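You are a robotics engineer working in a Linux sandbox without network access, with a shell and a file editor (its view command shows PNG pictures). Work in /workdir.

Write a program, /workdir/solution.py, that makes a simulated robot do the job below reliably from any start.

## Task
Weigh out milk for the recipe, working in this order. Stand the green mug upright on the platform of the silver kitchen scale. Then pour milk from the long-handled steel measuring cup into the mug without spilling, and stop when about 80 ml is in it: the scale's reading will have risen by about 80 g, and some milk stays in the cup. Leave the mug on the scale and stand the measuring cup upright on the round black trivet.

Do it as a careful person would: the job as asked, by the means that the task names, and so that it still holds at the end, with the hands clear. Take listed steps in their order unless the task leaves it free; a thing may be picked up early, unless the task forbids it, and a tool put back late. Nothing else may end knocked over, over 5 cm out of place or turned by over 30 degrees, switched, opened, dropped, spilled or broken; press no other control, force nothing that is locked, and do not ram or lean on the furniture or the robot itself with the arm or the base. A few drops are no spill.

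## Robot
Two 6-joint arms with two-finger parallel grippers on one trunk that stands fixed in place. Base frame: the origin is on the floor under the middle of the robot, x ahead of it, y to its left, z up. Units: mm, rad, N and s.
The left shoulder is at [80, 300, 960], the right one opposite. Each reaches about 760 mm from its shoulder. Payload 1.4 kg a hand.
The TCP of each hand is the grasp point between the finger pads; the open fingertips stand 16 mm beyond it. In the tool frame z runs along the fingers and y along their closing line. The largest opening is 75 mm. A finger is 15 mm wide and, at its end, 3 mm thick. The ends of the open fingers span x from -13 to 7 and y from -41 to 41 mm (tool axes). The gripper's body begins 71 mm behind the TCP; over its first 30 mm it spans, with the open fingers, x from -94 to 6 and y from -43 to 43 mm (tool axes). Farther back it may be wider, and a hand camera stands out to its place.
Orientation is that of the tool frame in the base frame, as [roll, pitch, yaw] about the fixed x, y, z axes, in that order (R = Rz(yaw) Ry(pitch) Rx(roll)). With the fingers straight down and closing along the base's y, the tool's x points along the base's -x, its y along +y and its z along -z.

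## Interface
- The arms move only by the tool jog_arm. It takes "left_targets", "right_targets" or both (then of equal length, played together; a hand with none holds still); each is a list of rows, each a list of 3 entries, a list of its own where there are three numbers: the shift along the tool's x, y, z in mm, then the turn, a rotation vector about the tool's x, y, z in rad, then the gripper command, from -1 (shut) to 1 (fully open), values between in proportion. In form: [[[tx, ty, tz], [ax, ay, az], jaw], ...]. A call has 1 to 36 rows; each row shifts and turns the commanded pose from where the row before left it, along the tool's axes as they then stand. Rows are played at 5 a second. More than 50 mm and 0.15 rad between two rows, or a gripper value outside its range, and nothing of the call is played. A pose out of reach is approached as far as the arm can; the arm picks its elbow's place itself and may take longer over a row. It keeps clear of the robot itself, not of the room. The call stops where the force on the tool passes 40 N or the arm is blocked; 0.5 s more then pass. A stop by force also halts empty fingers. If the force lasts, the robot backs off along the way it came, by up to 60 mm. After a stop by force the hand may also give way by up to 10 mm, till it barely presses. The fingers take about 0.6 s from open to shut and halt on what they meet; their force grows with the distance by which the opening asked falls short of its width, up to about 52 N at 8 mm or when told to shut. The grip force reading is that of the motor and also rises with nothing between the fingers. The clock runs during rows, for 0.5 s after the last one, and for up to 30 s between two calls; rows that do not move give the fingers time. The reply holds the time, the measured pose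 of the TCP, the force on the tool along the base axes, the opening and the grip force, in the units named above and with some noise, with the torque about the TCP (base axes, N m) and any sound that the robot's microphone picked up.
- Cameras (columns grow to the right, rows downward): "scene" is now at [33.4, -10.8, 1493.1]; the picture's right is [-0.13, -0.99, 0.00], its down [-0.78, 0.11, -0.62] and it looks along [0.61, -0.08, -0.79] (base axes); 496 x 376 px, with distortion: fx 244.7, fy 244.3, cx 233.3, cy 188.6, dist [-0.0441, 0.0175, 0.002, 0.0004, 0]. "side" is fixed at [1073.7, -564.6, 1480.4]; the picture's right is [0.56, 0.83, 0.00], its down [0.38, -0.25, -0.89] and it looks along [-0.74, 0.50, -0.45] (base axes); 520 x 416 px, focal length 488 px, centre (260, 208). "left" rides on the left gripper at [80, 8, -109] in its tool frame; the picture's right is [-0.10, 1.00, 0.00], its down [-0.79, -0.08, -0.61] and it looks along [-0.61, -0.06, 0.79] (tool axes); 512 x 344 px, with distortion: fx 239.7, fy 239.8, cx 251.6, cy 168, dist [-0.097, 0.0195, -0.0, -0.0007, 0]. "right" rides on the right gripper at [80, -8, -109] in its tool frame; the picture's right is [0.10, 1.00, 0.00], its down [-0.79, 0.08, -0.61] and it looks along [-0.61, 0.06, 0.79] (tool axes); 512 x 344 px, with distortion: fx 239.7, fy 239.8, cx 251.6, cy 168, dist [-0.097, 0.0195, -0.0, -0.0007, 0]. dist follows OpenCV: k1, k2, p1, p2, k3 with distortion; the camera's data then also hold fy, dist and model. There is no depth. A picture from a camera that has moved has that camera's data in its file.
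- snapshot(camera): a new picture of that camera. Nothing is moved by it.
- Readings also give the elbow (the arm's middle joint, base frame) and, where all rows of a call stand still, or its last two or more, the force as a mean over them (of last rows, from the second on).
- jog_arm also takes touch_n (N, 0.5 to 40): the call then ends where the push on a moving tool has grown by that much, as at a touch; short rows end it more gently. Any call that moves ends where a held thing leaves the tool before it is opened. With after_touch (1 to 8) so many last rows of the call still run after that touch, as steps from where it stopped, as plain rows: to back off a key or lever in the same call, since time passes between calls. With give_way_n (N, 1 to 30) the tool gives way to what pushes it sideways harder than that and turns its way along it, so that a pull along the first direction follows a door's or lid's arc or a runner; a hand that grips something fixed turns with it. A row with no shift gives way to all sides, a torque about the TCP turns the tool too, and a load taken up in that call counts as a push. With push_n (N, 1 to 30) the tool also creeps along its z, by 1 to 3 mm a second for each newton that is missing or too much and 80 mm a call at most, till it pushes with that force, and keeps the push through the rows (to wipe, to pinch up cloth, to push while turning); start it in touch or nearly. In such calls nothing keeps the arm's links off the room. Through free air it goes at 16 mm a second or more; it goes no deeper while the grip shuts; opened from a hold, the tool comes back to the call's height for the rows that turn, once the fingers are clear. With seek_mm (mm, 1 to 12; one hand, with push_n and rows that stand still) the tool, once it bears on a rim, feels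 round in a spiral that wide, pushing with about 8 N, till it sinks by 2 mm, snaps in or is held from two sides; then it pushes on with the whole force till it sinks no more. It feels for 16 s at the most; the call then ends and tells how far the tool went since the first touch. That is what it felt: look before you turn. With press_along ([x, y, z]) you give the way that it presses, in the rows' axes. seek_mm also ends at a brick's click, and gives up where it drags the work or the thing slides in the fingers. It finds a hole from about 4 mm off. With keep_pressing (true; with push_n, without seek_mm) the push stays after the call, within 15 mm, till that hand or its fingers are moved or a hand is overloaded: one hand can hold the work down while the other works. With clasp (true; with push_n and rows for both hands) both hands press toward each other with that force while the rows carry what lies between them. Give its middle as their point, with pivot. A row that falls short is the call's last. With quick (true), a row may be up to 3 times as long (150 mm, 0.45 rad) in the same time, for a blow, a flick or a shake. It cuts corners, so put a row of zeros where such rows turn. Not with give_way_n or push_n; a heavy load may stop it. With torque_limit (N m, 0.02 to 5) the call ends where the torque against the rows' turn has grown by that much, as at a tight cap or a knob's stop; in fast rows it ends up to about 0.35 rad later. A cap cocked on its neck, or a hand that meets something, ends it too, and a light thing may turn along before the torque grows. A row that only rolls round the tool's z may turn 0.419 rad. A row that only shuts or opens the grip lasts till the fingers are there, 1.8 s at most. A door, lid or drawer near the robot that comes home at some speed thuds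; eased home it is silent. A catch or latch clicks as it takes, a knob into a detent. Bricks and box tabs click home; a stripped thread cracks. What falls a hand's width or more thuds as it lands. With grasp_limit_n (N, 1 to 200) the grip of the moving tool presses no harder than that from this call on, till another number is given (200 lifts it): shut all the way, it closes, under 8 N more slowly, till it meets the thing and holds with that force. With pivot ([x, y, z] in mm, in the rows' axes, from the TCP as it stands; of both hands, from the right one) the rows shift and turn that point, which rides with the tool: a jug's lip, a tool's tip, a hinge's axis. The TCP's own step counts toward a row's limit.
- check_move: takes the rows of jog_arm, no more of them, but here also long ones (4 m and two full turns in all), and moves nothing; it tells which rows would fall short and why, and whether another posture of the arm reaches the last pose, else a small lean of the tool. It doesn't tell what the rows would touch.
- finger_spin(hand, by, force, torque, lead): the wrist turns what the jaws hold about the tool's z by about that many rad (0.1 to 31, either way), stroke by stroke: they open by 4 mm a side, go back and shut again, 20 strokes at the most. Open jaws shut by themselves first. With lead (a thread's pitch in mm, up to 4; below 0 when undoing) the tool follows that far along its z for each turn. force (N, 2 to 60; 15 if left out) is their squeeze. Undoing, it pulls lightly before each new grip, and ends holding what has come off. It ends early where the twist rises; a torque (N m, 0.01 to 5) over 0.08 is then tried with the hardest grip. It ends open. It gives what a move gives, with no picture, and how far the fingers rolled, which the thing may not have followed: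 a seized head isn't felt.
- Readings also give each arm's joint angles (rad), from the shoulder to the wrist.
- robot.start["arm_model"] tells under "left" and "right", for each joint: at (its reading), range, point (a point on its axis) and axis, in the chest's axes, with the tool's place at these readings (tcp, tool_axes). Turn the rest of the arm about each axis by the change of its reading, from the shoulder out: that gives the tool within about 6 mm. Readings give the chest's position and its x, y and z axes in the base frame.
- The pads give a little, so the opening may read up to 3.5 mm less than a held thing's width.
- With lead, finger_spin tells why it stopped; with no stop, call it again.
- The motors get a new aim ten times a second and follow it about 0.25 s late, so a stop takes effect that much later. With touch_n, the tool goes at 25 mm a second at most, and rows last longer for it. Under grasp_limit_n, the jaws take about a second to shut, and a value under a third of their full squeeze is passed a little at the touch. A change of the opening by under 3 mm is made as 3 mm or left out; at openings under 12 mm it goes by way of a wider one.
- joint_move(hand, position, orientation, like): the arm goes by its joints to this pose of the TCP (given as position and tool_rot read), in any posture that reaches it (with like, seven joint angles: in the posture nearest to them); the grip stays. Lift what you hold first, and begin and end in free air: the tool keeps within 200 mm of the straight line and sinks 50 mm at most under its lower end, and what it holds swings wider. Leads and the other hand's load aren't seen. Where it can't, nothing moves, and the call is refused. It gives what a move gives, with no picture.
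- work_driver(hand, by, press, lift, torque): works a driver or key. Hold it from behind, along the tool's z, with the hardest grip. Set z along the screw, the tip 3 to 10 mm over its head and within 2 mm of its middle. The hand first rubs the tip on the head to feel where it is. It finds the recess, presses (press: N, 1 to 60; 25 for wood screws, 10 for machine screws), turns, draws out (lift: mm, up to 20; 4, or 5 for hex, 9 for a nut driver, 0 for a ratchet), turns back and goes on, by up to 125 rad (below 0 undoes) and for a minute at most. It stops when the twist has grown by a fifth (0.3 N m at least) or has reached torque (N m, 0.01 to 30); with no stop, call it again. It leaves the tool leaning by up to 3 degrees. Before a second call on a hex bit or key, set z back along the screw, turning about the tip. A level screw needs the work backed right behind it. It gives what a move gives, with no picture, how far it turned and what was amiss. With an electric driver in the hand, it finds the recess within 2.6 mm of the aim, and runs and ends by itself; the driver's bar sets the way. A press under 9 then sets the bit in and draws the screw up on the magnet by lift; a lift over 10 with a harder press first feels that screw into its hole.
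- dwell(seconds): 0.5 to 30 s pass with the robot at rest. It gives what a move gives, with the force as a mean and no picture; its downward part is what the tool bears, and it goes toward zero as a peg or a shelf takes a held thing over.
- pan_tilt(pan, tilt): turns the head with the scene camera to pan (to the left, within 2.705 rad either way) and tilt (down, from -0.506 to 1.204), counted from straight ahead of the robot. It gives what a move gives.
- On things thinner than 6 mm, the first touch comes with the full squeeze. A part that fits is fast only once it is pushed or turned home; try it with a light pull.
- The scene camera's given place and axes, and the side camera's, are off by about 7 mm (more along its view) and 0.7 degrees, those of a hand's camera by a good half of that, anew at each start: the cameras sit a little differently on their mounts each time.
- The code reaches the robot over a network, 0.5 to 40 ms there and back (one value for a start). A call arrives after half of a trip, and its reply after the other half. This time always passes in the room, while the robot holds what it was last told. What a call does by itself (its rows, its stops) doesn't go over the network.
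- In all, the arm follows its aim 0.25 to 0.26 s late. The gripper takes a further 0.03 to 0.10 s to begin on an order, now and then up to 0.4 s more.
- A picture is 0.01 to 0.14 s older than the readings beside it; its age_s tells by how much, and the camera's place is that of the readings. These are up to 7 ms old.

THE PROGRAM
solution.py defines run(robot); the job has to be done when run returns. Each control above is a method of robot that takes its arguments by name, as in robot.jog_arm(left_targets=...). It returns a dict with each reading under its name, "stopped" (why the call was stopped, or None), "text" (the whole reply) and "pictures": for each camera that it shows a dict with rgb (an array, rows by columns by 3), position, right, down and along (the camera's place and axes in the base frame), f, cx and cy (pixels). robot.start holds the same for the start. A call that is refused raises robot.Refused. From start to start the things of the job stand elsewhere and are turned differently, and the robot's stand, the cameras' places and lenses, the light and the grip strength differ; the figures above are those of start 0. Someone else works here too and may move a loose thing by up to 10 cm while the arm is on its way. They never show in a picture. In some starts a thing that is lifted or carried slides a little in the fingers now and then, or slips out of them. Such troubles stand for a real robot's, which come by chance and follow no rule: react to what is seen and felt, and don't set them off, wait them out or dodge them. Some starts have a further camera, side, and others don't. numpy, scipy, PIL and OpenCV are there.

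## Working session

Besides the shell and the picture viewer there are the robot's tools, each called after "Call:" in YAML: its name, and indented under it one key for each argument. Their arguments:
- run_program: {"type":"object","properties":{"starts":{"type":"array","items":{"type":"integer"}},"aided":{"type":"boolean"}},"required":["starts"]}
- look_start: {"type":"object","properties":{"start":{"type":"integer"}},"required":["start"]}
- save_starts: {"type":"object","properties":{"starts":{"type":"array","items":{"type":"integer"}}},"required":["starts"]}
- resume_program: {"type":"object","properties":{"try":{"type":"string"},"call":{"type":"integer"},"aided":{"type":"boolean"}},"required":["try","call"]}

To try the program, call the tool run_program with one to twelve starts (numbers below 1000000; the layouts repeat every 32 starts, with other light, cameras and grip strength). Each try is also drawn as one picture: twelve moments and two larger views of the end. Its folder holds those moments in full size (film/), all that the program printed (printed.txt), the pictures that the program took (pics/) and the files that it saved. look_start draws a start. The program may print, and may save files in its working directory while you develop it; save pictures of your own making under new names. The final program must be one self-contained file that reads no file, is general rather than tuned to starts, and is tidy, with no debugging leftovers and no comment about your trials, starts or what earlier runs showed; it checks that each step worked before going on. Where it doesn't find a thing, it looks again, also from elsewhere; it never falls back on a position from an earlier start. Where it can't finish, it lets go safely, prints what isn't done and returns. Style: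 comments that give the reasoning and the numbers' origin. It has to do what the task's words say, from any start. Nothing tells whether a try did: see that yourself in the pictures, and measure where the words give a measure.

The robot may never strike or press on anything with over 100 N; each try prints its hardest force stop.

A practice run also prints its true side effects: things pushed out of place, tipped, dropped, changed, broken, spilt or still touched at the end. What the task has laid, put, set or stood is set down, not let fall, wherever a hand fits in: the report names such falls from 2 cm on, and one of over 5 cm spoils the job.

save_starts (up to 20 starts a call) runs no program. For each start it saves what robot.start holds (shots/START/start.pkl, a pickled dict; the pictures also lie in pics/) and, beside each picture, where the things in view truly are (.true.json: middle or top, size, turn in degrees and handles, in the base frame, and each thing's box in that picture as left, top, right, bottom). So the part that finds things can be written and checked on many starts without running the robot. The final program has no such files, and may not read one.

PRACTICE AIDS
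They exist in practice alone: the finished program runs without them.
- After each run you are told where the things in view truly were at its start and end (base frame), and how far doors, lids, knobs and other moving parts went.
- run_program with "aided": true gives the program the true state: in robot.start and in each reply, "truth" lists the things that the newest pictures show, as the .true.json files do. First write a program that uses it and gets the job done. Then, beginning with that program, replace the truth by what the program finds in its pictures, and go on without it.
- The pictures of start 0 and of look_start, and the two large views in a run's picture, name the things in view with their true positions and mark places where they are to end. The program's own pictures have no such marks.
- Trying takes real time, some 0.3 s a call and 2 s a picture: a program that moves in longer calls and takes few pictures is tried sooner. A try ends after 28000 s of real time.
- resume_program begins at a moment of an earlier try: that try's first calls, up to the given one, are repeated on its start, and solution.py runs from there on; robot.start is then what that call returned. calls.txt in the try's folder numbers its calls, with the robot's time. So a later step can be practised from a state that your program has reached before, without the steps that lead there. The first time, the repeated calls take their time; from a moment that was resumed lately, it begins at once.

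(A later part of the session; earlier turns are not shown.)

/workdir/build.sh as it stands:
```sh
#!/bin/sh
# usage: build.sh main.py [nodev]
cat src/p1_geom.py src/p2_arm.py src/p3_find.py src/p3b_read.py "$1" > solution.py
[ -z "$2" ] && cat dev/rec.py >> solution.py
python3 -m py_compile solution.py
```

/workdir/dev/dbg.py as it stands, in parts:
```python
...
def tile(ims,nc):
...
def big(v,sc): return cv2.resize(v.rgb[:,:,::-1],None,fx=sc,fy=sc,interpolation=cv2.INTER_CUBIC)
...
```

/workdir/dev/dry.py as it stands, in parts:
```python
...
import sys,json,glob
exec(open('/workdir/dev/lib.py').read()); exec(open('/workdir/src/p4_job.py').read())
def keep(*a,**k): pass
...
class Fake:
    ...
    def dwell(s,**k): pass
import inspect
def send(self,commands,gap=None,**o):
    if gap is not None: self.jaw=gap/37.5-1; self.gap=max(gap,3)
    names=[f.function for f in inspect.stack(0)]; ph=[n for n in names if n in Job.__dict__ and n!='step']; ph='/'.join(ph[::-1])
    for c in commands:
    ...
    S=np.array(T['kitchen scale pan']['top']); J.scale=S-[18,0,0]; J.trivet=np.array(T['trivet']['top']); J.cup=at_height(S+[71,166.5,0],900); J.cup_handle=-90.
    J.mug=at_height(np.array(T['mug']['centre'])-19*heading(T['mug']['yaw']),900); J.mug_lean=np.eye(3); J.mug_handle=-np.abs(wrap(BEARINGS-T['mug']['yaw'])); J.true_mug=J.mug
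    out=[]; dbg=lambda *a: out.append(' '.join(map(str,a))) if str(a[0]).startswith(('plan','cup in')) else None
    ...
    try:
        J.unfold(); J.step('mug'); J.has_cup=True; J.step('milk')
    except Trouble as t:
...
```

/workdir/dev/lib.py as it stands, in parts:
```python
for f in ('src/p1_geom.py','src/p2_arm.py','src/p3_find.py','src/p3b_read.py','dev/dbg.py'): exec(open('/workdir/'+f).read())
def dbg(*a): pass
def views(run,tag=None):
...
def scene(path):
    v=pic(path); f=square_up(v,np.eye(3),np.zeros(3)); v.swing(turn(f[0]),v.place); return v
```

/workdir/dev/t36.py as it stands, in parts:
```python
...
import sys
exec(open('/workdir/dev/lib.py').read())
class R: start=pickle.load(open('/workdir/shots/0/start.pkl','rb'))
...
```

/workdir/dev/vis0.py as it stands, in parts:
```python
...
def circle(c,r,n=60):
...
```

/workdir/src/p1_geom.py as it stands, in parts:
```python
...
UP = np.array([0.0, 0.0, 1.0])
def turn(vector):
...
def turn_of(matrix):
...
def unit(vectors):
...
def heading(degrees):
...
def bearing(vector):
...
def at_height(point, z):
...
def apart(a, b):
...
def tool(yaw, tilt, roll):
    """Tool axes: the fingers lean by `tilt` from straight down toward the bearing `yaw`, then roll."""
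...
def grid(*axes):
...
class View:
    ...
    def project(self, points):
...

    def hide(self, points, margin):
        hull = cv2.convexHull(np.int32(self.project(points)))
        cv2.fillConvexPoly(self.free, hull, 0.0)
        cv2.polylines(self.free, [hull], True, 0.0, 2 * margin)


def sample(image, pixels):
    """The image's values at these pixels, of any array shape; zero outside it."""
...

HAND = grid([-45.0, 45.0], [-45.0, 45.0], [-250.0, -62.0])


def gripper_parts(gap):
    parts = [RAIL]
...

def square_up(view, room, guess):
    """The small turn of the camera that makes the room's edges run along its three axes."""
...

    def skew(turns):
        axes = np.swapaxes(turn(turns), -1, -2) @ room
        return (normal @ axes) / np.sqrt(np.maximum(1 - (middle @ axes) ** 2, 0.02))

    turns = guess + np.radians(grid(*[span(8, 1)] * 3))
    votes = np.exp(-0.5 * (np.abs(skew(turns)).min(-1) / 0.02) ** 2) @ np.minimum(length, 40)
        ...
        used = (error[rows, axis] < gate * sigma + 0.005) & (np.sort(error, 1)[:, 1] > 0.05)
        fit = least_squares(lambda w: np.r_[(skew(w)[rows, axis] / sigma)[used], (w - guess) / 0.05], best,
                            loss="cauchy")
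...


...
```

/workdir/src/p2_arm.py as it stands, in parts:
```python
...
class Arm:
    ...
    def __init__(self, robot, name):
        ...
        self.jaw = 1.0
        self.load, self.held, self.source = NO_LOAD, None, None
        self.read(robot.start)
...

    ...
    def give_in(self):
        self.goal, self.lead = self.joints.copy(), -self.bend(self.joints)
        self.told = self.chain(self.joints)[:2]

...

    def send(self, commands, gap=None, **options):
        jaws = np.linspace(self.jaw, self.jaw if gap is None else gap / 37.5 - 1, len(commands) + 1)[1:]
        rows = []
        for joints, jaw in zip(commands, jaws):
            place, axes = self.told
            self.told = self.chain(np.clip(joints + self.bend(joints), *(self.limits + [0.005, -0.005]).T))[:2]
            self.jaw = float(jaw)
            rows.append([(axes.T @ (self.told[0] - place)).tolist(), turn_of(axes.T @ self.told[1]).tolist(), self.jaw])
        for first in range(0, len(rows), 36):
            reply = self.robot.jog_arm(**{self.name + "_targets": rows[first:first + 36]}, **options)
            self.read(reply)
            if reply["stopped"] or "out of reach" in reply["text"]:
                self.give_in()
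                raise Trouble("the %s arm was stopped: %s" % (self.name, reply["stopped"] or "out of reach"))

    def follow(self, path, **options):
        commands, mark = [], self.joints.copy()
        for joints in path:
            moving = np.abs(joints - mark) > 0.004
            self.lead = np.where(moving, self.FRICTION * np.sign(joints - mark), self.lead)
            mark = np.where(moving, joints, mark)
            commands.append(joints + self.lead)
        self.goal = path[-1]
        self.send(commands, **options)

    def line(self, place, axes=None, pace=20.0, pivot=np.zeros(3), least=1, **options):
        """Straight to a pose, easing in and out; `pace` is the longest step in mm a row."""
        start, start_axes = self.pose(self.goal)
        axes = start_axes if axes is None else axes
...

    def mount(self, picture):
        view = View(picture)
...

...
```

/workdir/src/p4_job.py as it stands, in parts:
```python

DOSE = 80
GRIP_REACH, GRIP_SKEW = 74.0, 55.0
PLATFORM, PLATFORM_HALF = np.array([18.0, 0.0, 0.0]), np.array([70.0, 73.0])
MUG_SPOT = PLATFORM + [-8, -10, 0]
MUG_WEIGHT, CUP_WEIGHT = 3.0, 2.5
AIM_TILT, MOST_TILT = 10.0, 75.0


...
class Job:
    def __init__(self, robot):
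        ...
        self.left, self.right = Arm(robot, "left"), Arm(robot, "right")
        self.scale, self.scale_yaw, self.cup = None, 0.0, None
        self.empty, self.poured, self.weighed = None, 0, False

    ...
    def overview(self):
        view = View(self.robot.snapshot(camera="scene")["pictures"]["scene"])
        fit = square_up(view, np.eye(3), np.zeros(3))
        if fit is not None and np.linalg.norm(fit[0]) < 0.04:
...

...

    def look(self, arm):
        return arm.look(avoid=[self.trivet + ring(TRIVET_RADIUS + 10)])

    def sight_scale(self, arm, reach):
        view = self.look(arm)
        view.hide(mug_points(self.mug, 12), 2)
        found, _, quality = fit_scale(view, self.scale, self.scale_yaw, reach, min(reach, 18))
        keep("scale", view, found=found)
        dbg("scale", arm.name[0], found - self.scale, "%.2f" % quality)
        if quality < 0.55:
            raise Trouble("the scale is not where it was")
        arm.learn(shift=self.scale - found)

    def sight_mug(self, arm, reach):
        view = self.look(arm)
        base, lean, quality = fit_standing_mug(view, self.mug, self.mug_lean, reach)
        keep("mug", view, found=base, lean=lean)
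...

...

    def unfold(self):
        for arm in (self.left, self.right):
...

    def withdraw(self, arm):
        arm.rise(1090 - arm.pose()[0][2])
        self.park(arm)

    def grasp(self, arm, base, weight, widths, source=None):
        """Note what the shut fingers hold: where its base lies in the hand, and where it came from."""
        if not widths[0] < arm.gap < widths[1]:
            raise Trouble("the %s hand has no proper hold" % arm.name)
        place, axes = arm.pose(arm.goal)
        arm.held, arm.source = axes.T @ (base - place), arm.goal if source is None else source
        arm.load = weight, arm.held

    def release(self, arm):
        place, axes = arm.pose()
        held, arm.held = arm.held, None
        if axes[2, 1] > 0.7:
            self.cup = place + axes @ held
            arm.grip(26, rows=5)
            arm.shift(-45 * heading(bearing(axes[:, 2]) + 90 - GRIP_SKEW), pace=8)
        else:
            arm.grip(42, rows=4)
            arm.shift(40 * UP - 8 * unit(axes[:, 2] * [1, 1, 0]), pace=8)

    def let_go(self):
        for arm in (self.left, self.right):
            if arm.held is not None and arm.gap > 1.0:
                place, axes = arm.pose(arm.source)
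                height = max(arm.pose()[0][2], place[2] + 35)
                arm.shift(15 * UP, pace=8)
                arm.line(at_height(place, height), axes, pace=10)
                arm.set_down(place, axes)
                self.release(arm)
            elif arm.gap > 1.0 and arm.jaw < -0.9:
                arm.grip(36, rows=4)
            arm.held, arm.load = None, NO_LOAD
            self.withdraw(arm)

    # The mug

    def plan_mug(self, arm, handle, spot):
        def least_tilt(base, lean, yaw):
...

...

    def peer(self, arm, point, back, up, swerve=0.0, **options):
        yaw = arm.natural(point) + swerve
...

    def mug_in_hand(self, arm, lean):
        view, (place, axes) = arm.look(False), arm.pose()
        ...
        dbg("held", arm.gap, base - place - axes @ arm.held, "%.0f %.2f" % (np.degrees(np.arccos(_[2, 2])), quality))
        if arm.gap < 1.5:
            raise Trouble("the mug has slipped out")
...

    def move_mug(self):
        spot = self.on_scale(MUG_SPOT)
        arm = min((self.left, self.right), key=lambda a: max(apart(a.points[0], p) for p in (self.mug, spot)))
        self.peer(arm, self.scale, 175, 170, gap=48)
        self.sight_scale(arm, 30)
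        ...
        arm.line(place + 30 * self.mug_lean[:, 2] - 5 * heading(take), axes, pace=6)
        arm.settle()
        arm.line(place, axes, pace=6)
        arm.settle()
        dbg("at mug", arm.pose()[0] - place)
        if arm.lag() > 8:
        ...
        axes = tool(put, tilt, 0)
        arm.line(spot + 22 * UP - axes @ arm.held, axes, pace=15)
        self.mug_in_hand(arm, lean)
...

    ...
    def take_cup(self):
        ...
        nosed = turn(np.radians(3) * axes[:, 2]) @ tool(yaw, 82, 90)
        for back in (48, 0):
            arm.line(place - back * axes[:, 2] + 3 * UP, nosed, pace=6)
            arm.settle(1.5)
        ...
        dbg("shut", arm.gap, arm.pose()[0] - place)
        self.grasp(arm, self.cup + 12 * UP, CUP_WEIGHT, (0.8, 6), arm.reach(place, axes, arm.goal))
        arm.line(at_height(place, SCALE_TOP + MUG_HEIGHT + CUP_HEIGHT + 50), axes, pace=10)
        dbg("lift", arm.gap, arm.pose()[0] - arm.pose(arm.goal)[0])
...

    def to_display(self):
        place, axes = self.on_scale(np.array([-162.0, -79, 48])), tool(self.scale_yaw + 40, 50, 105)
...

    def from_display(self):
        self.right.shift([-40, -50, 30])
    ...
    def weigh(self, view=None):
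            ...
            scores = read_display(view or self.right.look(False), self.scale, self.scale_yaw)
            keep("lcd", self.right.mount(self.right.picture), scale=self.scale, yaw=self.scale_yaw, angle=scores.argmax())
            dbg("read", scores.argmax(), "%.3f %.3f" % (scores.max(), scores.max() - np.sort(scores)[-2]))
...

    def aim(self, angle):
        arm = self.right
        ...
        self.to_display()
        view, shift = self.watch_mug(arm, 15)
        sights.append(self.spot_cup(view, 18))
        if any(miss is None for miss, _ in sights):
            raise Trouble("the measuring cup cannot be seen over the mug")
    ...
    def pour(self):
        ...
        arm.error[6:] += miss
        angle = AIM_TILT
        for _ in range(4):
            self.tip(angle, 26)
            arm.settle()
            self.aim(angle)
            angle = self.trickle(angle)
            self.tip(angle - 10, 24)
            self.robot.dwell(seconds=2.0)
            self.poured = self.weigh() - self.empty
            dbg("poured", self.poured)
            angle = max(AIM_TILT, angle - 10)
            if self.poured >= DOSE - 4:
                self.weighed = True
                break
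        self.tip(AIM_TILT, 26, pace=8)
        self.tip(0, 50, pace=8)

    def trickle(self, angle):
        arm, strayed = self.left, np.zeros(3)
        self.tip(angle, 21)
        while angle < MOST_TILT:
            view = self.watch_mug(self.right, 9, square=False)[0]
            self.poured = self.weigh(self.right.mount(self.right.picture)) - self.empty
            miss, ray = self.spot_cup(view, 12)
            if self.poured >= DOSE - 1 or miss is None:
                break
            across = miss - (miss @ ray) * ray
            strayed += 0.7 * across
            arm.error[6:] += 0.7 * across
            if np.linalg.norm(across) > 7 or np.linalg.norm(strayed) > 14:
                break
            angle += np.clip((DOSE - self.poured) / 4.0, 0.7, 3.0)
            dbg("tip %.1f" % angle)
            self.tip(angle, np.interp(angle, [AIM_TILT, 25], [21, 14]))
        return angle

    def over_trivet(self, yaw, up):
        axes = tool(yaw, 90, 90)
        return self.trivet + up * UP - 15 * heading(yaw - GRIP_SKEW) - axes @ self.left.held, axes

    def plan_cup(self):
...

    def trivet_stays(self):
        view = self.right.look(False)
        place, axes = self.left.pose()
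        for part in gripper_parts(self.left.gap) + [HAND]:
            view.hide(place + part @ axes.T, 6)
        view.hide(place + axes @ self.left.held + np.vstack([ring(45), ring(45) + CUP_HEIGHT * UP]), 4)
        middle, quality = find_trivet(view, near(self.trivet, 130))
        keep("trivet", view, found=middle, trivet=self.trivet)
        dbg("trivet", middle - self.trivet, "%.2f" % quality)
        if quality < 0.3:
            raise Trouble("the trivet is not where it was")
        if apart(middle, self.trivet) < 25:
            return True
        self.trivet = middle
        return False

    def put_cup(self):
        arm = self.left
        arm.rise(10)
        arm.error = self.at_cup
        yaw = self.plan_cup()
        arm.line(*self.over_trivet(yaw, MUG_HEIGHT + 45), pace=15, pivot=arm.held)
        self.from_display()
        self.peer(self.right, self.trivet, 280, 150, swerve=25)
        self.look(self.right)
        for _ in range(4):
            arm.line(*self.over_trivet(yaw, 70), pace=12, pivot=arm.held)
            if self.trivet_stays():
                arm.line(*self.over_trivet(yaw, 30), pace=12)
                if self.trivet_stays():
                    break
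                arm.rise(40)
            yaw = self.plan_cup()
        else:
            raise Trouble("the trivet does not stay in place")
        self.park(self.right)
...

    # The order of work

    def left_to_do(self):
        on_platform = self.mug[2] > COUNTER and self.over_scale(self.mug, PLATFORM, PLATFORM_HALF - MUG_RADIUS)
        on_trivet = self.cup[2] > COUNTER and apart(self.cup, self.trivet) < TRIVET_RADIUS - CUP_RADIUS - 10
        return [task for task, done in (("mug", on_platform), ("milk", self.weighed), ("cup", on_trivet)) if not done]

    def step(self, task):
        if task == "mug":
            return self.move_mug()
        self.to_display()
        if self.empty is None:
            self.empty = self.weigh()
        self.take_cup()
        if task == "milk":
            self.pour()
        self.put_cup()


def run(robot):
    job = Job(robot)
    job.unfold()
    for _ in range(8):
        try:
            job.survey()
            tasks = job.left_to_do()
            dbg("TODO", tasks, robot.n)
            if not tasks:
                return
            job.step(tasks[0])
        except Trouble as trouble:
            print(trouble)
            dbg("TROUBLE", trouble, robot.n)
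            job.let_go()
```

View /tmp/a.png

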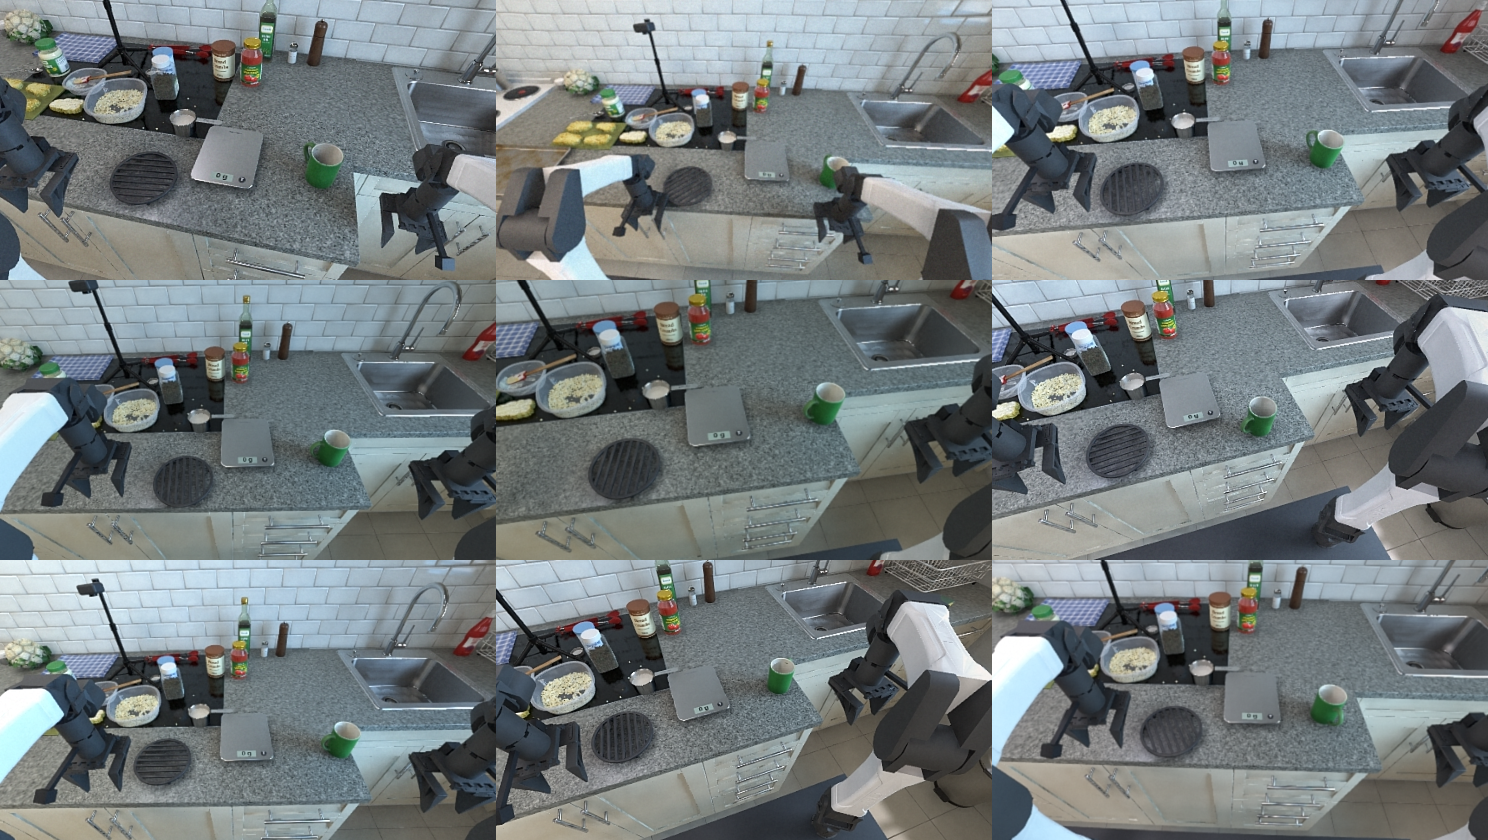

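```bash
cd /workdir && cp -r src src_bak1 && python3 - <<'E'
import re
def sub(f,a,b,n=1):
    s=open(f).read(); assert s.count(a)>=1,(f,a); 
    if n==1: assert s.count(a)==1,(f,a,s.count(a))
    open(f,'w').write(s.replace(a,b))
g='src/p1_geom.py'
sub(g,'''    def hide(self, points, margin):
        hull = cv2.convexHull(np.int32(self.project(points)))
        cv2.fillConvexPoly(self.free, hull, 0.0)
        cv2.polylines(self.free, [hull], True, 0.0, 2 * margin)
''','''    def hide(self, points, margin):
        points = points[(points - self.place) @ self.axes[:, 2] > 5]
        if len(points):
            hull = cv2.convexHull(np.int32(self.project(points)))
            cv2.fillConvexPoly(self.free, hull, 0.0)
            cv2.polylines(self.free, [hull], True, 0.0, 2 * margin)
''')
sub(g,'''

HAND = grid([-45.0, 45.0], [-45.0, 45.0], [-250.0, -62.0])
''','''WRIST = grid([-45.0, 45.0], [-45.0, 45.0], [-300.0, -62.0])
CAMERA = grid([0.0, 100.0], [-25.0, 25.0], [-135.0, -85.0])
''')
sub(g,'def square_up(view, room, guess):','def square_up(view):')
sub(g,'np.swapaxes(turn(turns), -1, -2) @ room','np.swapaxes(turn(turns), -1, -2)')
sub(g,'turns = guess + np.radians(','turns = np.radians(')
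sub(g,'(w - guess) / 0.05]','w / 0.05]')
a='src/p2_arm.py'
sub(a,'square_up(view, np.eye(3), np.zeros(3))','square_up(view)')
sub('src/p4_job.py','square_up(view, np.eye(3), np.zeros(3))','square_up(view)')
sub('dev/lib.py','square_up(v,np.eye(3),np.zeros(3))','square_up(v)')
sub(a,'''    def mount(self, picture):''','''    def bulk(self):
        """The hand and what it holds, as corners of convex pieces."""
        place, axes = self.pose()
        parts = [place + part @ axes.T for part in gripper_parts(self.gap) + [WRIST, CAMERA]]
        if self.held is not None:
            parts.append(place + axes @ self.held + np.vstack([ring(42, 12), ring(42, 12) + 55 * UP]))
        return parts

    def mount(self, picture):''')
E
cat >> dev/lib.py <<'E'
def timeline(run,tag):
    """views with the job state (dict, left Arm, right Arm) at their time"""
    class R: start=pickle.load(open('/workdir/shots/0/start.pkl','rb'))
    out=[]; st=None; vs=iter(views(run)); last={}
    for e in pickle.load(open(f'/workdir/runs/{run}/log.pkl','rb')):
        if e[0]=='call': st=e[4] or st; last.update(e[3])
        else:
            v=next(vs)
            if v.tag in tag.split():
                j,l,r=pickle.loads(st); L,Rr=Arm(R,'left'),Arm(R,'right'); L.__dict__.update(l); Rr.__dict__.update(r)
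                if 'left_finger_gap' in last: L.read(last); Rr.read(last)
                v.job,v.L,v.R,v.last=j,L,Rr,dict(last); out.append(v)
    return out
E
cat > dev/t38.py <<'E'
import sys
exec(open('/workdir/dev/lib.py').read())
ims=[]
for run in sys.argv[1:]:
    for v in timeline(run,'scale watch'):
        if v.L.held is None or np.linalg.norm(v.place-v.R.pose()[0])>160: continue
        v.hide(v.job['trivet']+ring(100),10); a=square_up(v)
        for p in v.L.bulk(): v.hide(p,10)
        b=square_up(v)
        print(run,v.tag,np.degrees(a[0]).round(1),a[2],np.degrees(b[0]).round(1),b[2])
for run in sys.argv[1:]:
    for v in timeline(run,'scene'):
        if v.L.held is None: continue
        for p in v.L.bulk(): v.hide(p,3)
        m,q=find_trivet(v,near(v.job['trivet'],130)); print(run,(m-v.job['trivet']).round(1),'%.2f'%q)
        im=big(v,3); im[cv2.resize(v.free,None,fx=3,fy=3)<.5]//=2; im[...,2][cv2.resize(v.free,None,fx=3,fy=3)<.5]+=50
        for p in v.project(m+ring(90)): cv2.circle(im,tuple(np.int32(p*3+1)),1,(0,255,255),-1)
        c=np.int32(v.project(m)*3); ims.append(im[max(0,c[1]-200):max(0,c[1]-200)+400,max(0,c[0]-220):max(0,c[0]-220)+440])
cv2.imwrite('/tmp/a.png',tile(ims,4))
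E
python3 dev/t38.py 019_start7 019_start1 019_start2 019_start5
```

```text
019_start7 watch [ 0. -0. -0.] 184 [-0. -0. -0.] 174
019_start7 watch [-0.  0. -0.] 65 [-0. -0. -0.] 61
019_start7 watch [-0.  0. -0.] 64 [-0.   0.1  0. ] 57
019_start7 scale [-0.  -3.1 -0. ] 157 [-0.1 -4.4  0. ] 139
019_start7 scale [0. 0. 0.] 174 [-0. -0. -0.] 113
019_start7 watch [ 0.  0. -0.] 206 [-0.  0.  0.] 195
019_start7 watch [-0.  0. -0.] 59 [-0.  0. -0.] 52
019_start7 watch [-0.  0.  0.] 60 [-0.   0.1  0. ] 54
019_start7 scale [-0.1 -0.  -0. ] 178 [-0.1 -1.5 -0. ] 144
019_start7 scale [0. 0. 0.] 173 [-0.  0.  0.] 138
019_start7 watch [ 0.  0. -0.] 193 [ 0.1 -0.   0. ] 167
019_start1 watch [-0. -0. -0.] 301 [0. 0. 0.] 279
019_start1 watch [ 0.  0. -0.] 86 [ 0.  0. -0.] 86
019_start1 watch [0. 0. 0.] 92 [0. 0. 0.] 92
019_start1 scale [-0. -0. -0.] 256 [-0. -0. -0.] 254
019_start1 scale [ 0. -0.  0.] 270 [ 0.  0. -0.] 248
019_start1 watch [0. 0. 0.] 282 [ 0.  0. -0.] 260
019_start2 watch [-0.  0.  0.] 229 [ 0. -0.  0.] 224
019_start2 watch [ 0. -0. -0.] 81 [ 0.1  0.1 -0.2] 77
019_start2 watch [-0.  0. -0.] 70 [-0.   0.3 -0. ] 62
019_start2 scale [-0. -0. -0.] 222 [-0.  0. -0.] 181
019_start2 scale [ 0. -0. -0.] 202 [ 0.1 -0.   0. ] 172
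019_start2 watch [-0. -0. -0.] 204 [ 0. -0.  0.] 171
019_start5 watch [ 0. -0. -0.] 204 [-0. -0. -0.] 189
019_start5 watch [ 0.  0. -0.] 74 [ 0.1 -0.  -0.1] 74
019_start5 watch [-0.  0.  0.] 58 [-0.   0.1  0.1] 51
019_start5 scale [0.  0.1 0. ] 187 [0.  0.1 0. ] 162
019_start5 scale [ 0. -0.  0.] 180 [ 0. -0.  0.] 149
019_start5 watch [ 0. -0.  0.] 189 [-0.1 -0.1  0. ] 161
019_start7 [121.9  70.7   0. ] 0.17
019_start1 [  9.5 -41.8   0. ] 0.41
019_start2 [21.2 66.4  0. ] 0.21
019_start5 [-62.6 -24.1   0. ] 0.13
```

View /tmp/a.png

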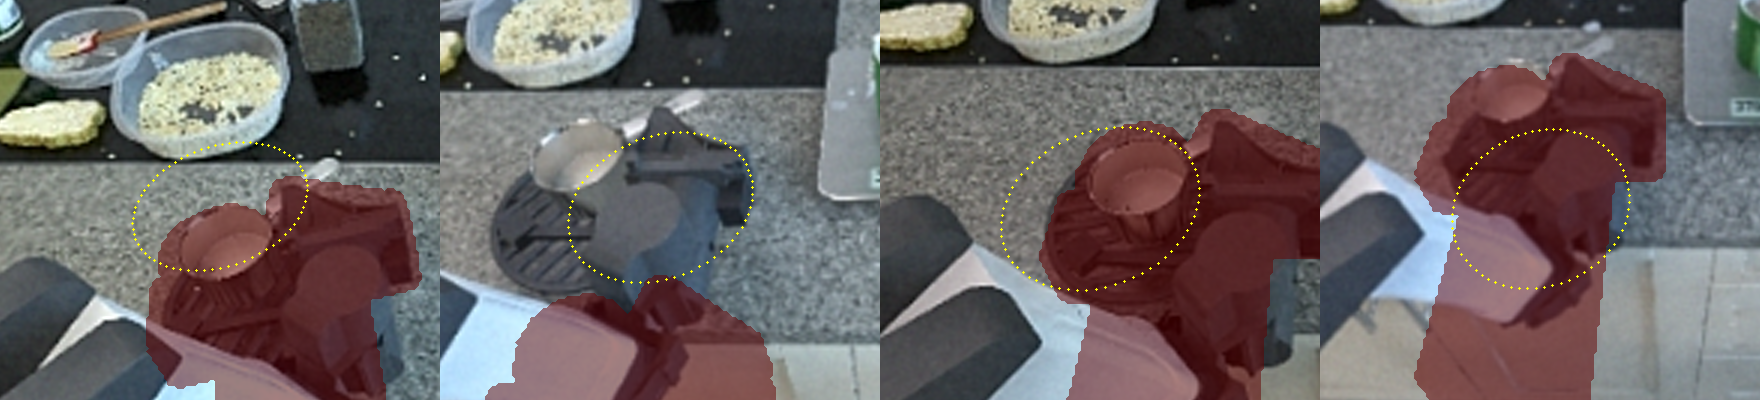

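```bash
cd /workdir && python3 - <<'E'
import json,glob
f=glob.glob('shots/0/pics/*scene.true.json')[0]; j=json.load(open(f))
for t in (j if isinstance(j,list) else j['things']):
    if t['name'] in('trivet','mug','measuring cup') or 'scale' in t['name']: print(t)
E
ls runs/019_start1; python3 - <<'E'
exec(open('/workdir/dev/lib.py').read())
for v in timeline('019_start1','scene'): print(v.L.held, v.L.pose()[0].round(), v.last.get('left_position'), v.L.error.round(2), v.place.round())
E
```

```text
{'name': 'mug', 'centre': [422.0, -239.0, 947.0], 'size': [116.0, 78.0, 95.0], 'yaw': -71.0, 'tilt': 0, 'foot_top_z': [900.0, 995.0], 'handles': [[439.0, -290.0, 955.0]], 'box': [272, 174, 311, 216]}
{'name': 'kitchen scale pan', 'top': [588.0, -50.0, 918.0], 'size': [146.0, 140.0], 'yaw': -90.0}
{'name': 'measuring cup', 'centre': [659.0, 73.0, 926.0], 'size': [165.0, 78.0, 52.0], 'yaw': -90.0, 'tilt': 0, 'foot_top_z': [900.0, 952.0], 'handles': [[659.0, 24.0, 950.0]], 'box': [156, 139, 206, 166]}
{'name': 'trivet', 'top': [430.0, 196.0, 918.0], 'size': [122.0, 122.0], 'yaw': 146.0}
{'name': 'trivet', 'centre': [430.0, 196.0, 909.0], 'size': [180.0, 180.0, 18.0], 'yaw': 146.0, 'tilt': 0, 'foot_top_z': [900.0, 918.0], 'box': [107, 189, 172, 247]}
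{'name': 'kitchen scale tare button', 'centre': [484.0, -105.0, 919.0], 'handles': [[484.0, -105.0, 921.0]], 'moves': 'slides', 'axis': [0.0, 0.0, -1.0], 'now': -0.0, 'shut_open': [0.0, 2.0], 'box': [239, 185, 245, 190]}
calls.txt
dbg.txt
film
film.png
log.pkl
pics
printed.txt
solution.py
None [ 224.  327. 1268.] [281.3, 420.9, 1148.2] [0. 0. 0. 0. 0. 0. 0. 0. 0.] [  40.    0. 1502.]
None [ 225.  327. 1269.] [281.2, 421.1, 1149.3] [0. 0. 0. 0. 0. 0. 0. 0. 0.] [  40.    0. 1502.]
None [ 222.  328. 1270.] [290.7, 417.7, 1151.8] [  0.    -0.02   0.01  -0.05   0.02   0.05 -14.89   0.95  -6.34] [  40.    0. 1502.]
[ 60.62 -50.   -42.44] [339. 211. 925.] [498.3, 222.6, 999.5] [  0.    -0.02   0.01  -0.06   0.02   0.05 -14.22   1.27  -7.7 ] [  40.    0. 1502.]
None [ 222.  328. 1268.] [285.0, 415.5, 1151.5] [  0.    -0.02   0.01  -0.06   0.02   0.05 -10.26   1.11  -7.7 ] [  40.    0. 1502.]
```

```bash
cd /workdir && grep -h -E "^shut|^lift|^gap" runs/01[89]*/dbg.txt | sort | head -40 | cut -c1-60 | paste - - - ; grep -h "^read" runs/01[89]*/dbg.txt | awk '{print $3,$4}' | sort -n | awk 'NR<6||NR%40==0'; grep -h "^read" runs/01[89]*/dbg.txt | awk '{print $4,$2}' | sort -n | head -5
python3 - <<'E'
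import pickle,numpy as np
for i in range(32):
    s=pickle.load(open(f'/workdir/shots/{i}/start.pkl','rb'))
    if min(s['left_position'][2],s['right_position'][2])<1000: print(i,s['left_position'],np.round(s['left_tool_rot'],1),s['right_position'],s['chest position'])
E
```

```text
gap 10.8	gap 11.6	gap 7.4
gap 7.4	gap 7.9	gap 8.4
gap 8.4	gap 8.6	gap 8.9
gap 9.5	gap 9.9	lift 1.9 [-1.6 -0.2 14.2]
lift 1.9 [0.5 2.4 8. ]	lift 1.9 [1.4 2.1 8.1]	lift 2.1 [  0.7  -1.7 -12.1]
lift 2.1 [ 0.8 -0.9 -2.4]	lift 2.2 [  0.6  -1.4 -10.8]	lift 2.2 [  1.1  -2.7 -10.7]
lift 2.2 [ 0.5 -1.9  0.7]	lift 2.2 [ 2.3 -0.5 -2.1]	lift 2.2 [-0.6 -0.5  0.4]
lift 3.7 [-0.  -1.6  4.2]	shut 1.9 [-1.5  2.3  6.8]	shut 1.9 [-1.9  0.4  7.3]
shut 2.0 [-2.  -1.1 12.7]	shut 2.1 [-1.4  0.5  2.9]	shut 2.1 [-2.  -0.2  2.3]
shut 2.2 [-1.1 -1.1  3.8]	shut 2.2 [-1.7 -1.5  0.7]	shut 2.2 [-1.9 -0.9  4. ]
shut 2.2 [-2.  -0.6  4.7]	shut 2.2 [-2.5 -1.3  6.1]	shut 2.2 [0.3 1.2 7.4]
shut 3.9 [-0.4 -1.3  7.1]		
0.884 0.018
0.898 0.058
0.899 0.036
0.900 0.029
0.903 0.027
0.933 0.056
0.948 0.017
0.956 0.028
0.010 306
0.015 306
0.016 363
0.017 336
0.017 360
1 [290.5, 377.1, 890.5] [ 3.1 -0.   3.1] [375.5, -407.5, 885.8] [0.0, -0.0, 959.9]
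3 [307.8, 300.3, 884.8] [-3.1  0.   3.1] [306.2, -300.2, 884.3] [-0.0, 0.1, 960.0]
6 [306.0, 297.9, 885.6] [-3.1  0.   3.1] [302.8, -302.8, 884.5] [-0.1, 0.0, 960.0]
10 [307.3, 300.5, 881.2] [-3.1 -0.   3.1] [304.0, -299.8, 884.5] [-0.2, -0.1, 960.0]
11 [306.0, 302.5, 884.1] [ 3.1  0.  -3.1] [305.4, -300.1, 884.1] [-0.2, 0.2, 960.0]
12 [305.6, 302.3, 884.9] [ 3.1  0.  -3.1] [302.6, -298.9, 884.7] [-0.0, 0.1, 960.0]
14 [305.5, 300.1, 887.5] [3.1 0.  3.1] [307.8, -299.8, 884.8] [-0.0, -0.0, 960.1]
15 [306.4, 299.9, 885.1] [3.1 0.  3.1] [306.5, -302.4, 884.7] [-0.2, 0.1, 959.8]
16 [236.7, 462.8, 1034.4] [ 3.1 -0.  -3.1] [380.6, -408.9, 885.9] [0.0, 0.1, 960.0]
19 [306.4, 299.0, 884.4] [3.1 0.  3.1] [305.9, -298.2, 884.4] [0.2, 0.1, 960.0]
24 [302.3, 302.2, 885.3] [ 3.1 -0.   3.1] [306.9, -297.8, 884.5] [-0.1, -0.0, 960.0]
30 [237.4, 463.2, 1034.5] [ 3.1  0.  -3.1] [397.2, -302.7, 884.3] [-0.1, -0.2, 959.9]
```

```bash
cd /workdir && python3 - <<'E'
def sub(f,a,b):
    s=open(f).read(); assert s.count(a)==1,(f,a,s.count(a)); open(f,'w').write(s.replace(a,b))
def cut(f,a,z,b):
    s=open(f).read(); i=s.index(a); j=s.index(z,i) if z else len(s); open(f,'w').write(s[:i]+b+s[j:])
a='src/p2_arm.py'; j='src/p4_job.py'
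sub(a,'self.load, self.held, self.source = NO_LOAD, None, None','self.load, self.held, self.source, self.engaged = NO_LOAD, None, None, False')
sub(a,'self.told = self.chain(self.joints)[:2]','self.told = self.joints.copy()')
cut(a,'    def send(','    def follow(','''    def send(self, commands, gap=None, **options):
        jaws = np.linspace(self.jaw, self.jaw if gap is None else gap / 37.5 - 1, len(commands) + 1)[1:]
        rows, (place, axes, _) = [], self.chain(self.told)
        for joints, jaw in zip(commands, jaws):
            joints = np.clip(joints + self.bend(joints), *(self.limits + [0.005, -0.005]).T)
            step = self.chain(joints)[2] @ (joints - self.told)
            parts = 1 + int(max(np.linalg.norm(step[:3]) / 44, np.linalg.norm(step[3:]) / self.LEVER / 0.135))
            for between in np.linspace(self.told, joints, parts + 1)[1:]:
                ahead, ahead_axes, _ = self.chain(between)
                rows.append([(axes.T @ (ahead - place)).tolist(), turn_of(axes.T @ ahead_axes).tolist(), float(jaw)])
                place, axes = ahead, ahead_axes
            self.told, self.jaw = joints, jaw
        for first in range(0, len(rows), 36):
            try:
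                reply = self.robot.jog_arm(**{self.name + "_targets": rows[first:first + 36]}, **options)
                self.read(reply)
                stop = reply["stopped"] or ("out of reach" in reply["text"] and "out of reach")
            except self.robot.Refused as refusal:
                stop = str(refusal)
            if stop:
                goal = self.goal
                self.give_in()
                if "blocked" not in stop or np.linalg.norm(self.pose()[0] - self.pose(goal)[0]) > 25:
                    raise Trouble("the %s arm was stopped: %s" % (self.name, stop))
                self.goal = goal
                return

''')
cut(j,'    def look(self, arm):','    def sight_mug(','''    def look(self, arm):
        other = self.left if arm is self.right else self.right
        return arm.look(avoid=other.bulk() + [self.trivet + ring(TRIVET_RADIUS + 10)])

    def sight_scale(self, arm, reach):
        for reach in (reach, 36):
            view = self.look(arm)
            view.hide(mug_points(self.mug, 12), 2)
            found, _, quality = fit_scale(view, self.scale, self.scale_yaw, reach, min(reach, 24))
            keep("scale", view, found=found)
            dbg("scale", arm.name[0], found - self.scale, "%.2f" % quality)
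            if quality > 0.55:
                return arm.learn(shift=self.scale - found)
        raise Trouble("the %s hand does not see the scale" % arm.name)

''')
cut(j,'    def unfold(self):','    def withdraw(','')
cut(j,'    def withdraw(','    # The mug','''    def withdraw(self, arm):
        place = arm.pose()[0]
        if place[2] < COUNTER:
            arm.shift([-25, 0, 45])
            arm.line(at_height(place, 1040) - [30, 0, 0], tool(0, 25, 0))
        else:
            arm.rise(1090 - place[2])
        self.park(arm)

    def grasp(self, arm, base, weight, widths, source=None):
        """Note what the shut fingers hold: where its base lies in the hand, and where it came from."""
        place, axes = arm.pose(arm.goal)
        arm.held, arm.source = axes.T @ (base - place), arm.goal if source is None else source
        arm.load = weight, arm.held
        if not widths[0] < arm.gap < widths[1]:
            raise Trouble("the %s hand has no proper hold" % arm.name)

    def release(self, arm):
        place, axes = arm.pose()
        held, arm.held, arm.load, arm.engaged = arm.held, None, NO_LOAD, False
        if axes[2, 1] > 0.7:
            if held is not None and arm.gap > SHUT:
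                self.cup = place + axes @ held
            arm.grip(26, rows=5)
            arm.shift(-45 * heading(bearing(axes[:, 2]) + 90 - GRIP_SKEW), pace=8)
        else:
            arm.grip(42, rows=4)
            arm.shift(40 * UP - 8 * unit(axes[:, 2] * [1, 1, 0]), pace=8)

    def clear_hands(self):
        for arm in (self.left, self.right):
            if arm.held is not None and arm.gap > SHUT:
                place, axes = arm.pose(arm.source)
                height = max(arm.pose()[0][2], place[2] + 35)
                arm.shift(15 * UP, pace=8)
                arm.line(at_height(place, height), axes, pace=10)
                arm.set_down(place, axes)
            if arm.engaged:
                self.release(arm)
            self.withdraw(arm)

''')
sub(j,'AIM_TILT, MOST_TILT = 10.0, 75.0','AIM_TILT, MOST_TILT = 10.0, 75.0\nSHUT = 0.8')
sub(j,'self.scale, self.scale_yaw, self.cup = None, 0.0, None','self.scale, self.scale_yaw, self.cup = None, 0.0, None')
cut(j,'    def peer(','    def mug_in_hand(','''    def peer(self, arm, point, back, up, swerve=0.0, least=25, **options):
        yaw = arm.natural(point) + swerve
        place = point - back * heading(yaw) + up * UP
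        tilt = next((tilt for tilt in range(least, 70, 5) if arm.solve(place, tool(yaw, tilt, 0)) is not None), 70)
        arm.swing(place, tool(yaw, tilt, 0), **options)

''')
sub(j,'''    def move_mug(self):
        spot = self.on_scale(MUG_SPOT)
        arm = min((self.left, self.right), key=lambda a: max(apart(a.points[0], p) for p in (self.mug, spot)))
''','''    def route_mug(self):
        beside = at_height(self.on_scale([-40, np.copysign(165, self.mug[1] - self.scale[1]), 0]), COUNTER)
        for spot in (self.on_scale(MUG_SPOT), beside):
            stretch = {arm: max(apart(arm.points[0], point) for point in (self.mug, spot))
                       for arm in (self.left, self.right)}
            arm = min(stretch, key=stretch.get)
            if stretch[arm] < 630:
                break
        return arm, spot

    def move_mug(self):
        arm, spot = self.route_mug()
''')
sub(j,'''        arm.settle()
        arm.line(place, axes, pace=6)
''','''        arm.settle()
        arm.engaged = True
        arm.line(place, axes, pace=6)
''')
sub(j,'arm.line(spot + 22 * UP - axes @ arm.held, axes, pace=15)','arm.line(at_height(spot, SCALE_TOP + 22) - axes @ arm.held, axes, pace=15)')
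sub(j,'if arm.gap < 1.5:','if arm.gap < 2 * SHUT:')
sub(j,'''        for back in (48, 0):
''','''        arm.engaged = True
        for back in (48, 0):
''')
sub(j,'(0.8, 6)','(SHUT, 6)')
sub(j,'arm.line(at_height(place, SCALE_TOP + MUG_HEIGHT + CUP_HEIGHT + 50), axes, pace=10)','arm.line(at_height(place, SCALE_TOP + MUG_HEIGHT + CUP_HEIGHT + 50) - 60 * heading(arm.natural(place)), pace=10)')
cut(j,'    def to_display(','    def from_display(','''    def to_display(self, known=False):
        place, axes = self.on_scale(np.array([-162.0, -79, 48])), tool(self.scale_yaw + 40, 50, 105)
        self.right.swing(place + [-40, -50, 40], axes, gap=0)
        if not known:
            self.sight_scale(self.right, 24)
        self.right.line(place, axes)
        self.sight_scale(self.right, 9)

''')
sub(j,'''            keep("lcd"''','''            if self.empty is not None:
                expected = self.empty + self.poured
                scores[max(0, expected - 20):expected + 80] += 0.02
            keep("lcd"''')
cut(j,'    def aim(self, angle):','        view, shift = self.watch_mug(arm, 15)','''    def aim(self):
        arm = self.right
        sights, at_display = [], arm.error.copy()
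        self.from_display()
        axes = tool(60, 90, -90)
        arm.swing(self.mug + [-45, -190, 130], axes)
        self.watch_mug(arm, 30)
        arm.line(self.mug + [-40, -140, 85], axes)
        sights.append(self.spot_cup(self.watch_mug(arm, 30)[0], 18))
        arm.line(self.mug + [-45, -190, 130], axes)
        self.park(arm)
        arm.error = at_display
        self.to_display(known=True)
''')
sub(j,'''        view, shift = self.watch_mug(arm, 15)
        sights.append(self.spot_cup(view, 18))
''','''        sights.append(self.spot_cup(self.watch_mug(arm, 15)[0], 18))
''')
cut(j,'        angle = AIM_TILT\n','    def over_trivet(','''        angle = AIM_TILT
        for _ in range(4):
            self.tip(angle, 26)
            arm.settle()
            self.aim()
            steepest = self.trickle(angle)
            angle = max(AIM_TILT, steepest - 10)
            self.robot.dwell(seconds=2.0)
            self.poured = self.weigh() - self.empty
            dbg("poured", self.poured)
            self.weighed = self.poured >= DOSE - 4 or steepest >= MOST_TILT
            if self.weighed:
                break
        self.tip(AIM_TILT, 26, pace=8)
        self.tip(0, 50, pace=8)

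    def trickle(self, angle):
        arm, strayed, trailing = self.left, np.zeros(3), 0.0
        try:
            self.tip(angle, 21)
            while angle < MOST_TILT:
                view = self.watch_mug(self.right, 9, square=False)[0]
                self.poured = self.weigh(self.right.mount(self.right.picture)) - self.empty
                miss, ray = self.spot_cup(view, 12)
                if self.poured >= DOSE or miss is None:
                    break
                trailing = np.clip(0.6 * trailing + 0.4 * arm.lag(), -10, 10)
                across = miss - (miss @ ray) * ray
                strayed += 0.7 * across
                arm.error[6:] += 0.7 * across
                if np.linalg.norm(across) > 7 or np.linalg.norm(strayed) > 14:
                    break
                angle += np.clip((DOSE - self.poured) / 4.0, 0.7, 3.0)
                dbg("tip %.1f" % angle)
                self.tip(angle, np.interp(angle, [AIM_TILT, 25], [21, 16]) - trailing)
        finally:
            self.tip(angle - 10, 24)
        return angle

''')
cut(j,'    def trivet_stays(','    # The order of work','''    def trivet_stays(self):
        view = self.look(self.right)
        for part in self.left.bulk():
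            view.hide(part, 2)
        middle, quality = find_trivet(view, near(self.trivet, 130))
        keep("trivet", view, found=middle, trivet=self.trivet)
        dbg("trivet", middle - self.trivet, "%.2f" % quality)
        if quality < 0.4:
            raise Trouble("the trivet is not where it was")
        if apart(middle, self.trivet) < 30:
            return True
        self.trivet = middle
        return False

    def put_cup(self):
        arm = self.left
        arm.rise(10)
        arm.error = self.at_cup
        self.from_display()
        for _ in range(4):
            yaw = self.plan_cup()
            arm.line(*self.over_trivet(yaw, MUG_HEIGHT + 45), pace=15, pivot=arm.held)
            arm.line(*self.over_trivet(yaw, 80), pace=12)
            self.peer(self.right, self.trivet, 250, 115, swerve=25, least=55)
            stays = self.trivet_stays()
            self.park(self.right)
            if stays:
                break
        else:
            raise Trouble("the trivet does not stay in place")
        arm.line(*self.over_trivet(yaw, 15), pace=10)
        arm.set_down(*self.over_trivet(yaw, 0))
        self.release(arm)

''')
sub(j,'''        self.release(arm)
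        self.withdraw(arm)
''','''        self.release(arm)
''')
cut(j,'    def left_to_do(',None,'''    def left_to_do(self):
        on_platform = self.mug[2] > COUNTER and self.over_scale(self.mug, PLATFORM, PLATFORM_HALF - MUG_RADIUS)
        on_trivet = self.cup[2] > COUNTER and apart(self.cup, self.trivet) < TRIVET_RADIUS - CUP_RADIUS - 10
        return [step for step, done in zip(STEPS, (on_platform, self.weighed, on_trivet)) if not done]

    def do(self, step):
        if step == STEPS[0]:
            return self.move_mug()
        self.to_display()
        if self.empty is None:
            self.empty = self.weigh()
        self.take_cup()
        if step == STEPS[1]:
            self.pour()
        self.put_cup()


def run(robot):
    job, steps = Job(robot), STEPS
    for rounds_left in range(ROUNDS, -1, -1):
        try:
            job.clear_hands()
            job.survey()
            steps = job.left_to_do()
            dbg("TODO", [s[:14] for s in steps], robot.n)
            if not steps or not rounds_left:
                break
            job.do(steps[0])
        except Trouble as trouble:
            print("Starting over: %s." % trouble)
            dbg("TROUBLE", trouble, robot.n)
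    for step in steps:
        print("Not done: %s." % step)
    if job.weighed:
        print("The scale's reading rose by %d g; %d g were asked." % (job.poured, DOSE))
''')
sub(j,'DOSE = 80\n','DOSE = 80\nSTEPS = ("stand the mug on the scale", "pour the milk", "stand the measuring cup on the trivet")\nROUNDS = 8\n')
sub(j,'''    def clear_hands(self):
''','''    def clear_hands(self):
''')
sub(j,'''            self.withdraw(arm)

''','''            self.withdraw(arm)
            arm.error = np.zeros(9)

''')
s=open('dev/dry.py').read()
s=s.replace("J.unfold(); J.step('mug'); J.has_cup=True; J.step('milk')","""J.clear_hands(); J.do(STEPS[0]); J.clear_hands()
        if J.route_mug()[1][2]>900 and apart(J.mug,J.scale)>100: J.mug=J.true_mug=at_height(J.mug,900); J.do(STEPS[0]); J.clear_hands()
        J.has_cup=True; J.do(STEPS[1]); J.clear_hands()""").replace("n!='step'","n!='do'").replace("J.mug_lean=np.eye(3);","J.mug=J.mug+float(__import__('os').environ.get('MOVE',0))*heading(rng.uniform(-200,20)); J.mug_lean=np.eye(3);")
open('dev/dry.py','w').write(s)
sub('dev/lib.py',"class R: start=pickle.load(open('/workdir/shots/0/start.pkl','rb'))\n    out=[]; st","class R: start=pickle.load(open('/workdir/shots/%d/start.pkl'%(int(run.split('start')[1])%32),'rb'))\n    out=[]; st")
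E
./build.sh src/p4_job.py && time python3 dev/dry.py 2>&1 | tail -70 | cut -c1-150
```

```text
0 [588 -50] [430 196] 189 plan right handle -70 take 13 put 25 final -58 34 46 46
1 [588   0] [449 315] 201 plan right handle 15 take 45 put 29 final -1 34 52 55
2 [ 588 -100] [426 190] 187 plan right handle -150 take 0 put 20 final -130 34 43 43
3 [638 -50] [525 183] 191 plan right handle 130 take 6 put 23 final 147 40 55 56
4 [ 588 -100] [429 214] 195 plan right handle 35 take 35 put 5 final 5 34 46 52
5 [ 588 -100] [423 159] 188 plan right handle 120 take -14 put 20 final 154 34 43 44
6 [ 638 -100] [480 167] 193 plan right handle 100 take -30 put 18 final 148 34 52 55
7 [588 -50] [436 242] 193 plan right handle 15 take 33 put 25 final 6 34 46 49
8 [588 -50] [416 146] 192 plan right handle 95 take -32 put 25 final 152 34 46 49
9 [588 -50] [448 181] 189 plan right handle 175 take 8 put 25 final -168 34 46 46
10 [ 638 -100] [470 192] 195 plan right handle 10 take 25 put 18 final 3 34 52 55
11 [ 638 -100] [500 121] 189 plan right handle -40 take 3 put 18 final -25 34 52 52
12 [ 638 -100] [496 103] 187 plan right handle -80 take 5 put 18 final -66 34 52 52
13 [588 -50] [424 200] 192 plan right handle 105 take -22 put 25 final 152 34 46 48
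14 [638 -50] [496 227] 201 plan right handle 80 take -37 put 38 final 155 34 61 67
15 [ 638 -100] [469 215] 193 plan right handle 140 take -3 put 18 final 161 34 52 52
16 [588  50] [443 321] 202 plan right handle 175 take 7 put 33 final -159 34 58 58
17 [588 -50] [431 182] 192 plan right handle 110 take -20 put 25 final 155 34 46 49
18 [588 -50] [457 217] 191 plan right handle -65 take -3 put 25 final -38 34 46 46
19 [638 -50] [498 184] 195 plan right handle 100 take -30 put 23 final 153 34 55 60
20 [588 -50] [473 152] 183 plan right handle 175 take 12 put 25 final -172 34 46 46
21 [588 -50] [468 218] 192 plan right handle 100 take -22 put 25 final 147 34 46 48
22 [588 -50] [467 269] 195 plan right handle 100 take -24 put 25 final 149 34 46 49
23 [ 588 -100] [474 109] 187 plan right handle 50 take 21 put 20 final 49 34 43 56
24 [ 638 -100] [524 162] 190 plan right handle -165 take 4 put 18 final -151 34 52 52
25 [588 -50] [471 195] 189 plan right handle -105 take 12 put 25 final -92 34 46 46
26 [ 588 -100] [470 155] 188 plan right handle -50 take -9 put 20 final -21 34 43 43
27 [588 -50] [416 198] 196 plan right handle 85 take -40 put 25 final 150 34 46 50
28 [588 -50] [429 185] 189 plan right handle -165 take 4 put 25 final -144 34 46 46
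29 [588 -50] [428 254] 194 plan right handle -125 take -3 put 25 final -97 34 46 46
30 [588 150] [444 355] 234 plan right handle 40 take 22 put 31 final 50 34 40 40 | plan left handle 40 take -4 put -47 final -3 52 49 58
31 [588 -50] [461 202] 191 plan right handle 10 take 32 put 25 final 3 34 46 49
('clear_hands/withdraw', 'l floor') (-32, 10)
('clear_hands/withdraw', 'l mug') (13, 30)
('clear_hands/withdraw', 'r floor') (-29, 3)
('clear_hands/withdraw', 'r mug') (-10, 30)
('move_mug', 'r mug') (-28, 30)
('move_mug/release/release', 'r mug') (-39, 30)
('take_cup', 'l floor') (-3, 31)
('take_cup', 'l mug') (13, 0)
('take_cup', 'l cup') (4, 0)
('pour/tip', 'cup-mug') (11, 31)
('pour/tip', 'l arm-arm') (28, 16)
('pour/tip', 'l mug') (16, 0)
('pour/trickle/tip', 'cup-mug') (4, 0)
('pour/trickle/tip', 'l mug') (3, 0)
('put_cup', 'l floor') (1, 0)
('put_cup/release/release', 'l floor') (1, 0)
('put_cup/release/release', 'l cup') (10, 31)
('move_mug', 'l mug') (-24, 30)
('move_mug/release/release', 'l mug') (-29, 30)
real	1m32.970s
user	1m31.925s
sys	0m0.291s
```

```bash
cd /workdir && sed -i 's/self.sight_scale(self.right, 24)/self.sight_scale(self.right, 30)/' src/p4_job.py && ./build.sh src/p4_job.py && cat > dev/sum.sh <<'E'
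#!/bin/sh
for r in "$@"; do for d in /workdir/runs/$r*; do echo "== $(basename $d)"; grep -E "TROUBLE|STOP|SOUND|^poured|^trivet|^lift|slack" $d/dbg.txt | cut -c1-150 | uniq -w 12 -c | awk '{$1=$1};1'| tr '\n' ';'; echo; grep TRUE $d/dbg.txt | sed 's/.*tilt//; s/mid.lat.h//; s/[][]/ /g' | awk '$1>=24{n++; if(n==1){a=b=$2;c=e=$3;f=g=$4}; if($2<a)a=$2; if($2>b)b=$2; if($3<c)c=$3; if($3>e)e=$3; if($4<f)f=$4; if($4>g)g=$4; t=$1} END{print "  mid",a,b,"lat",c,e,"h",f,g,"tilt",t}'; done; done
E
chmod +x dev/sum.sh
```

```text
(no output)
```

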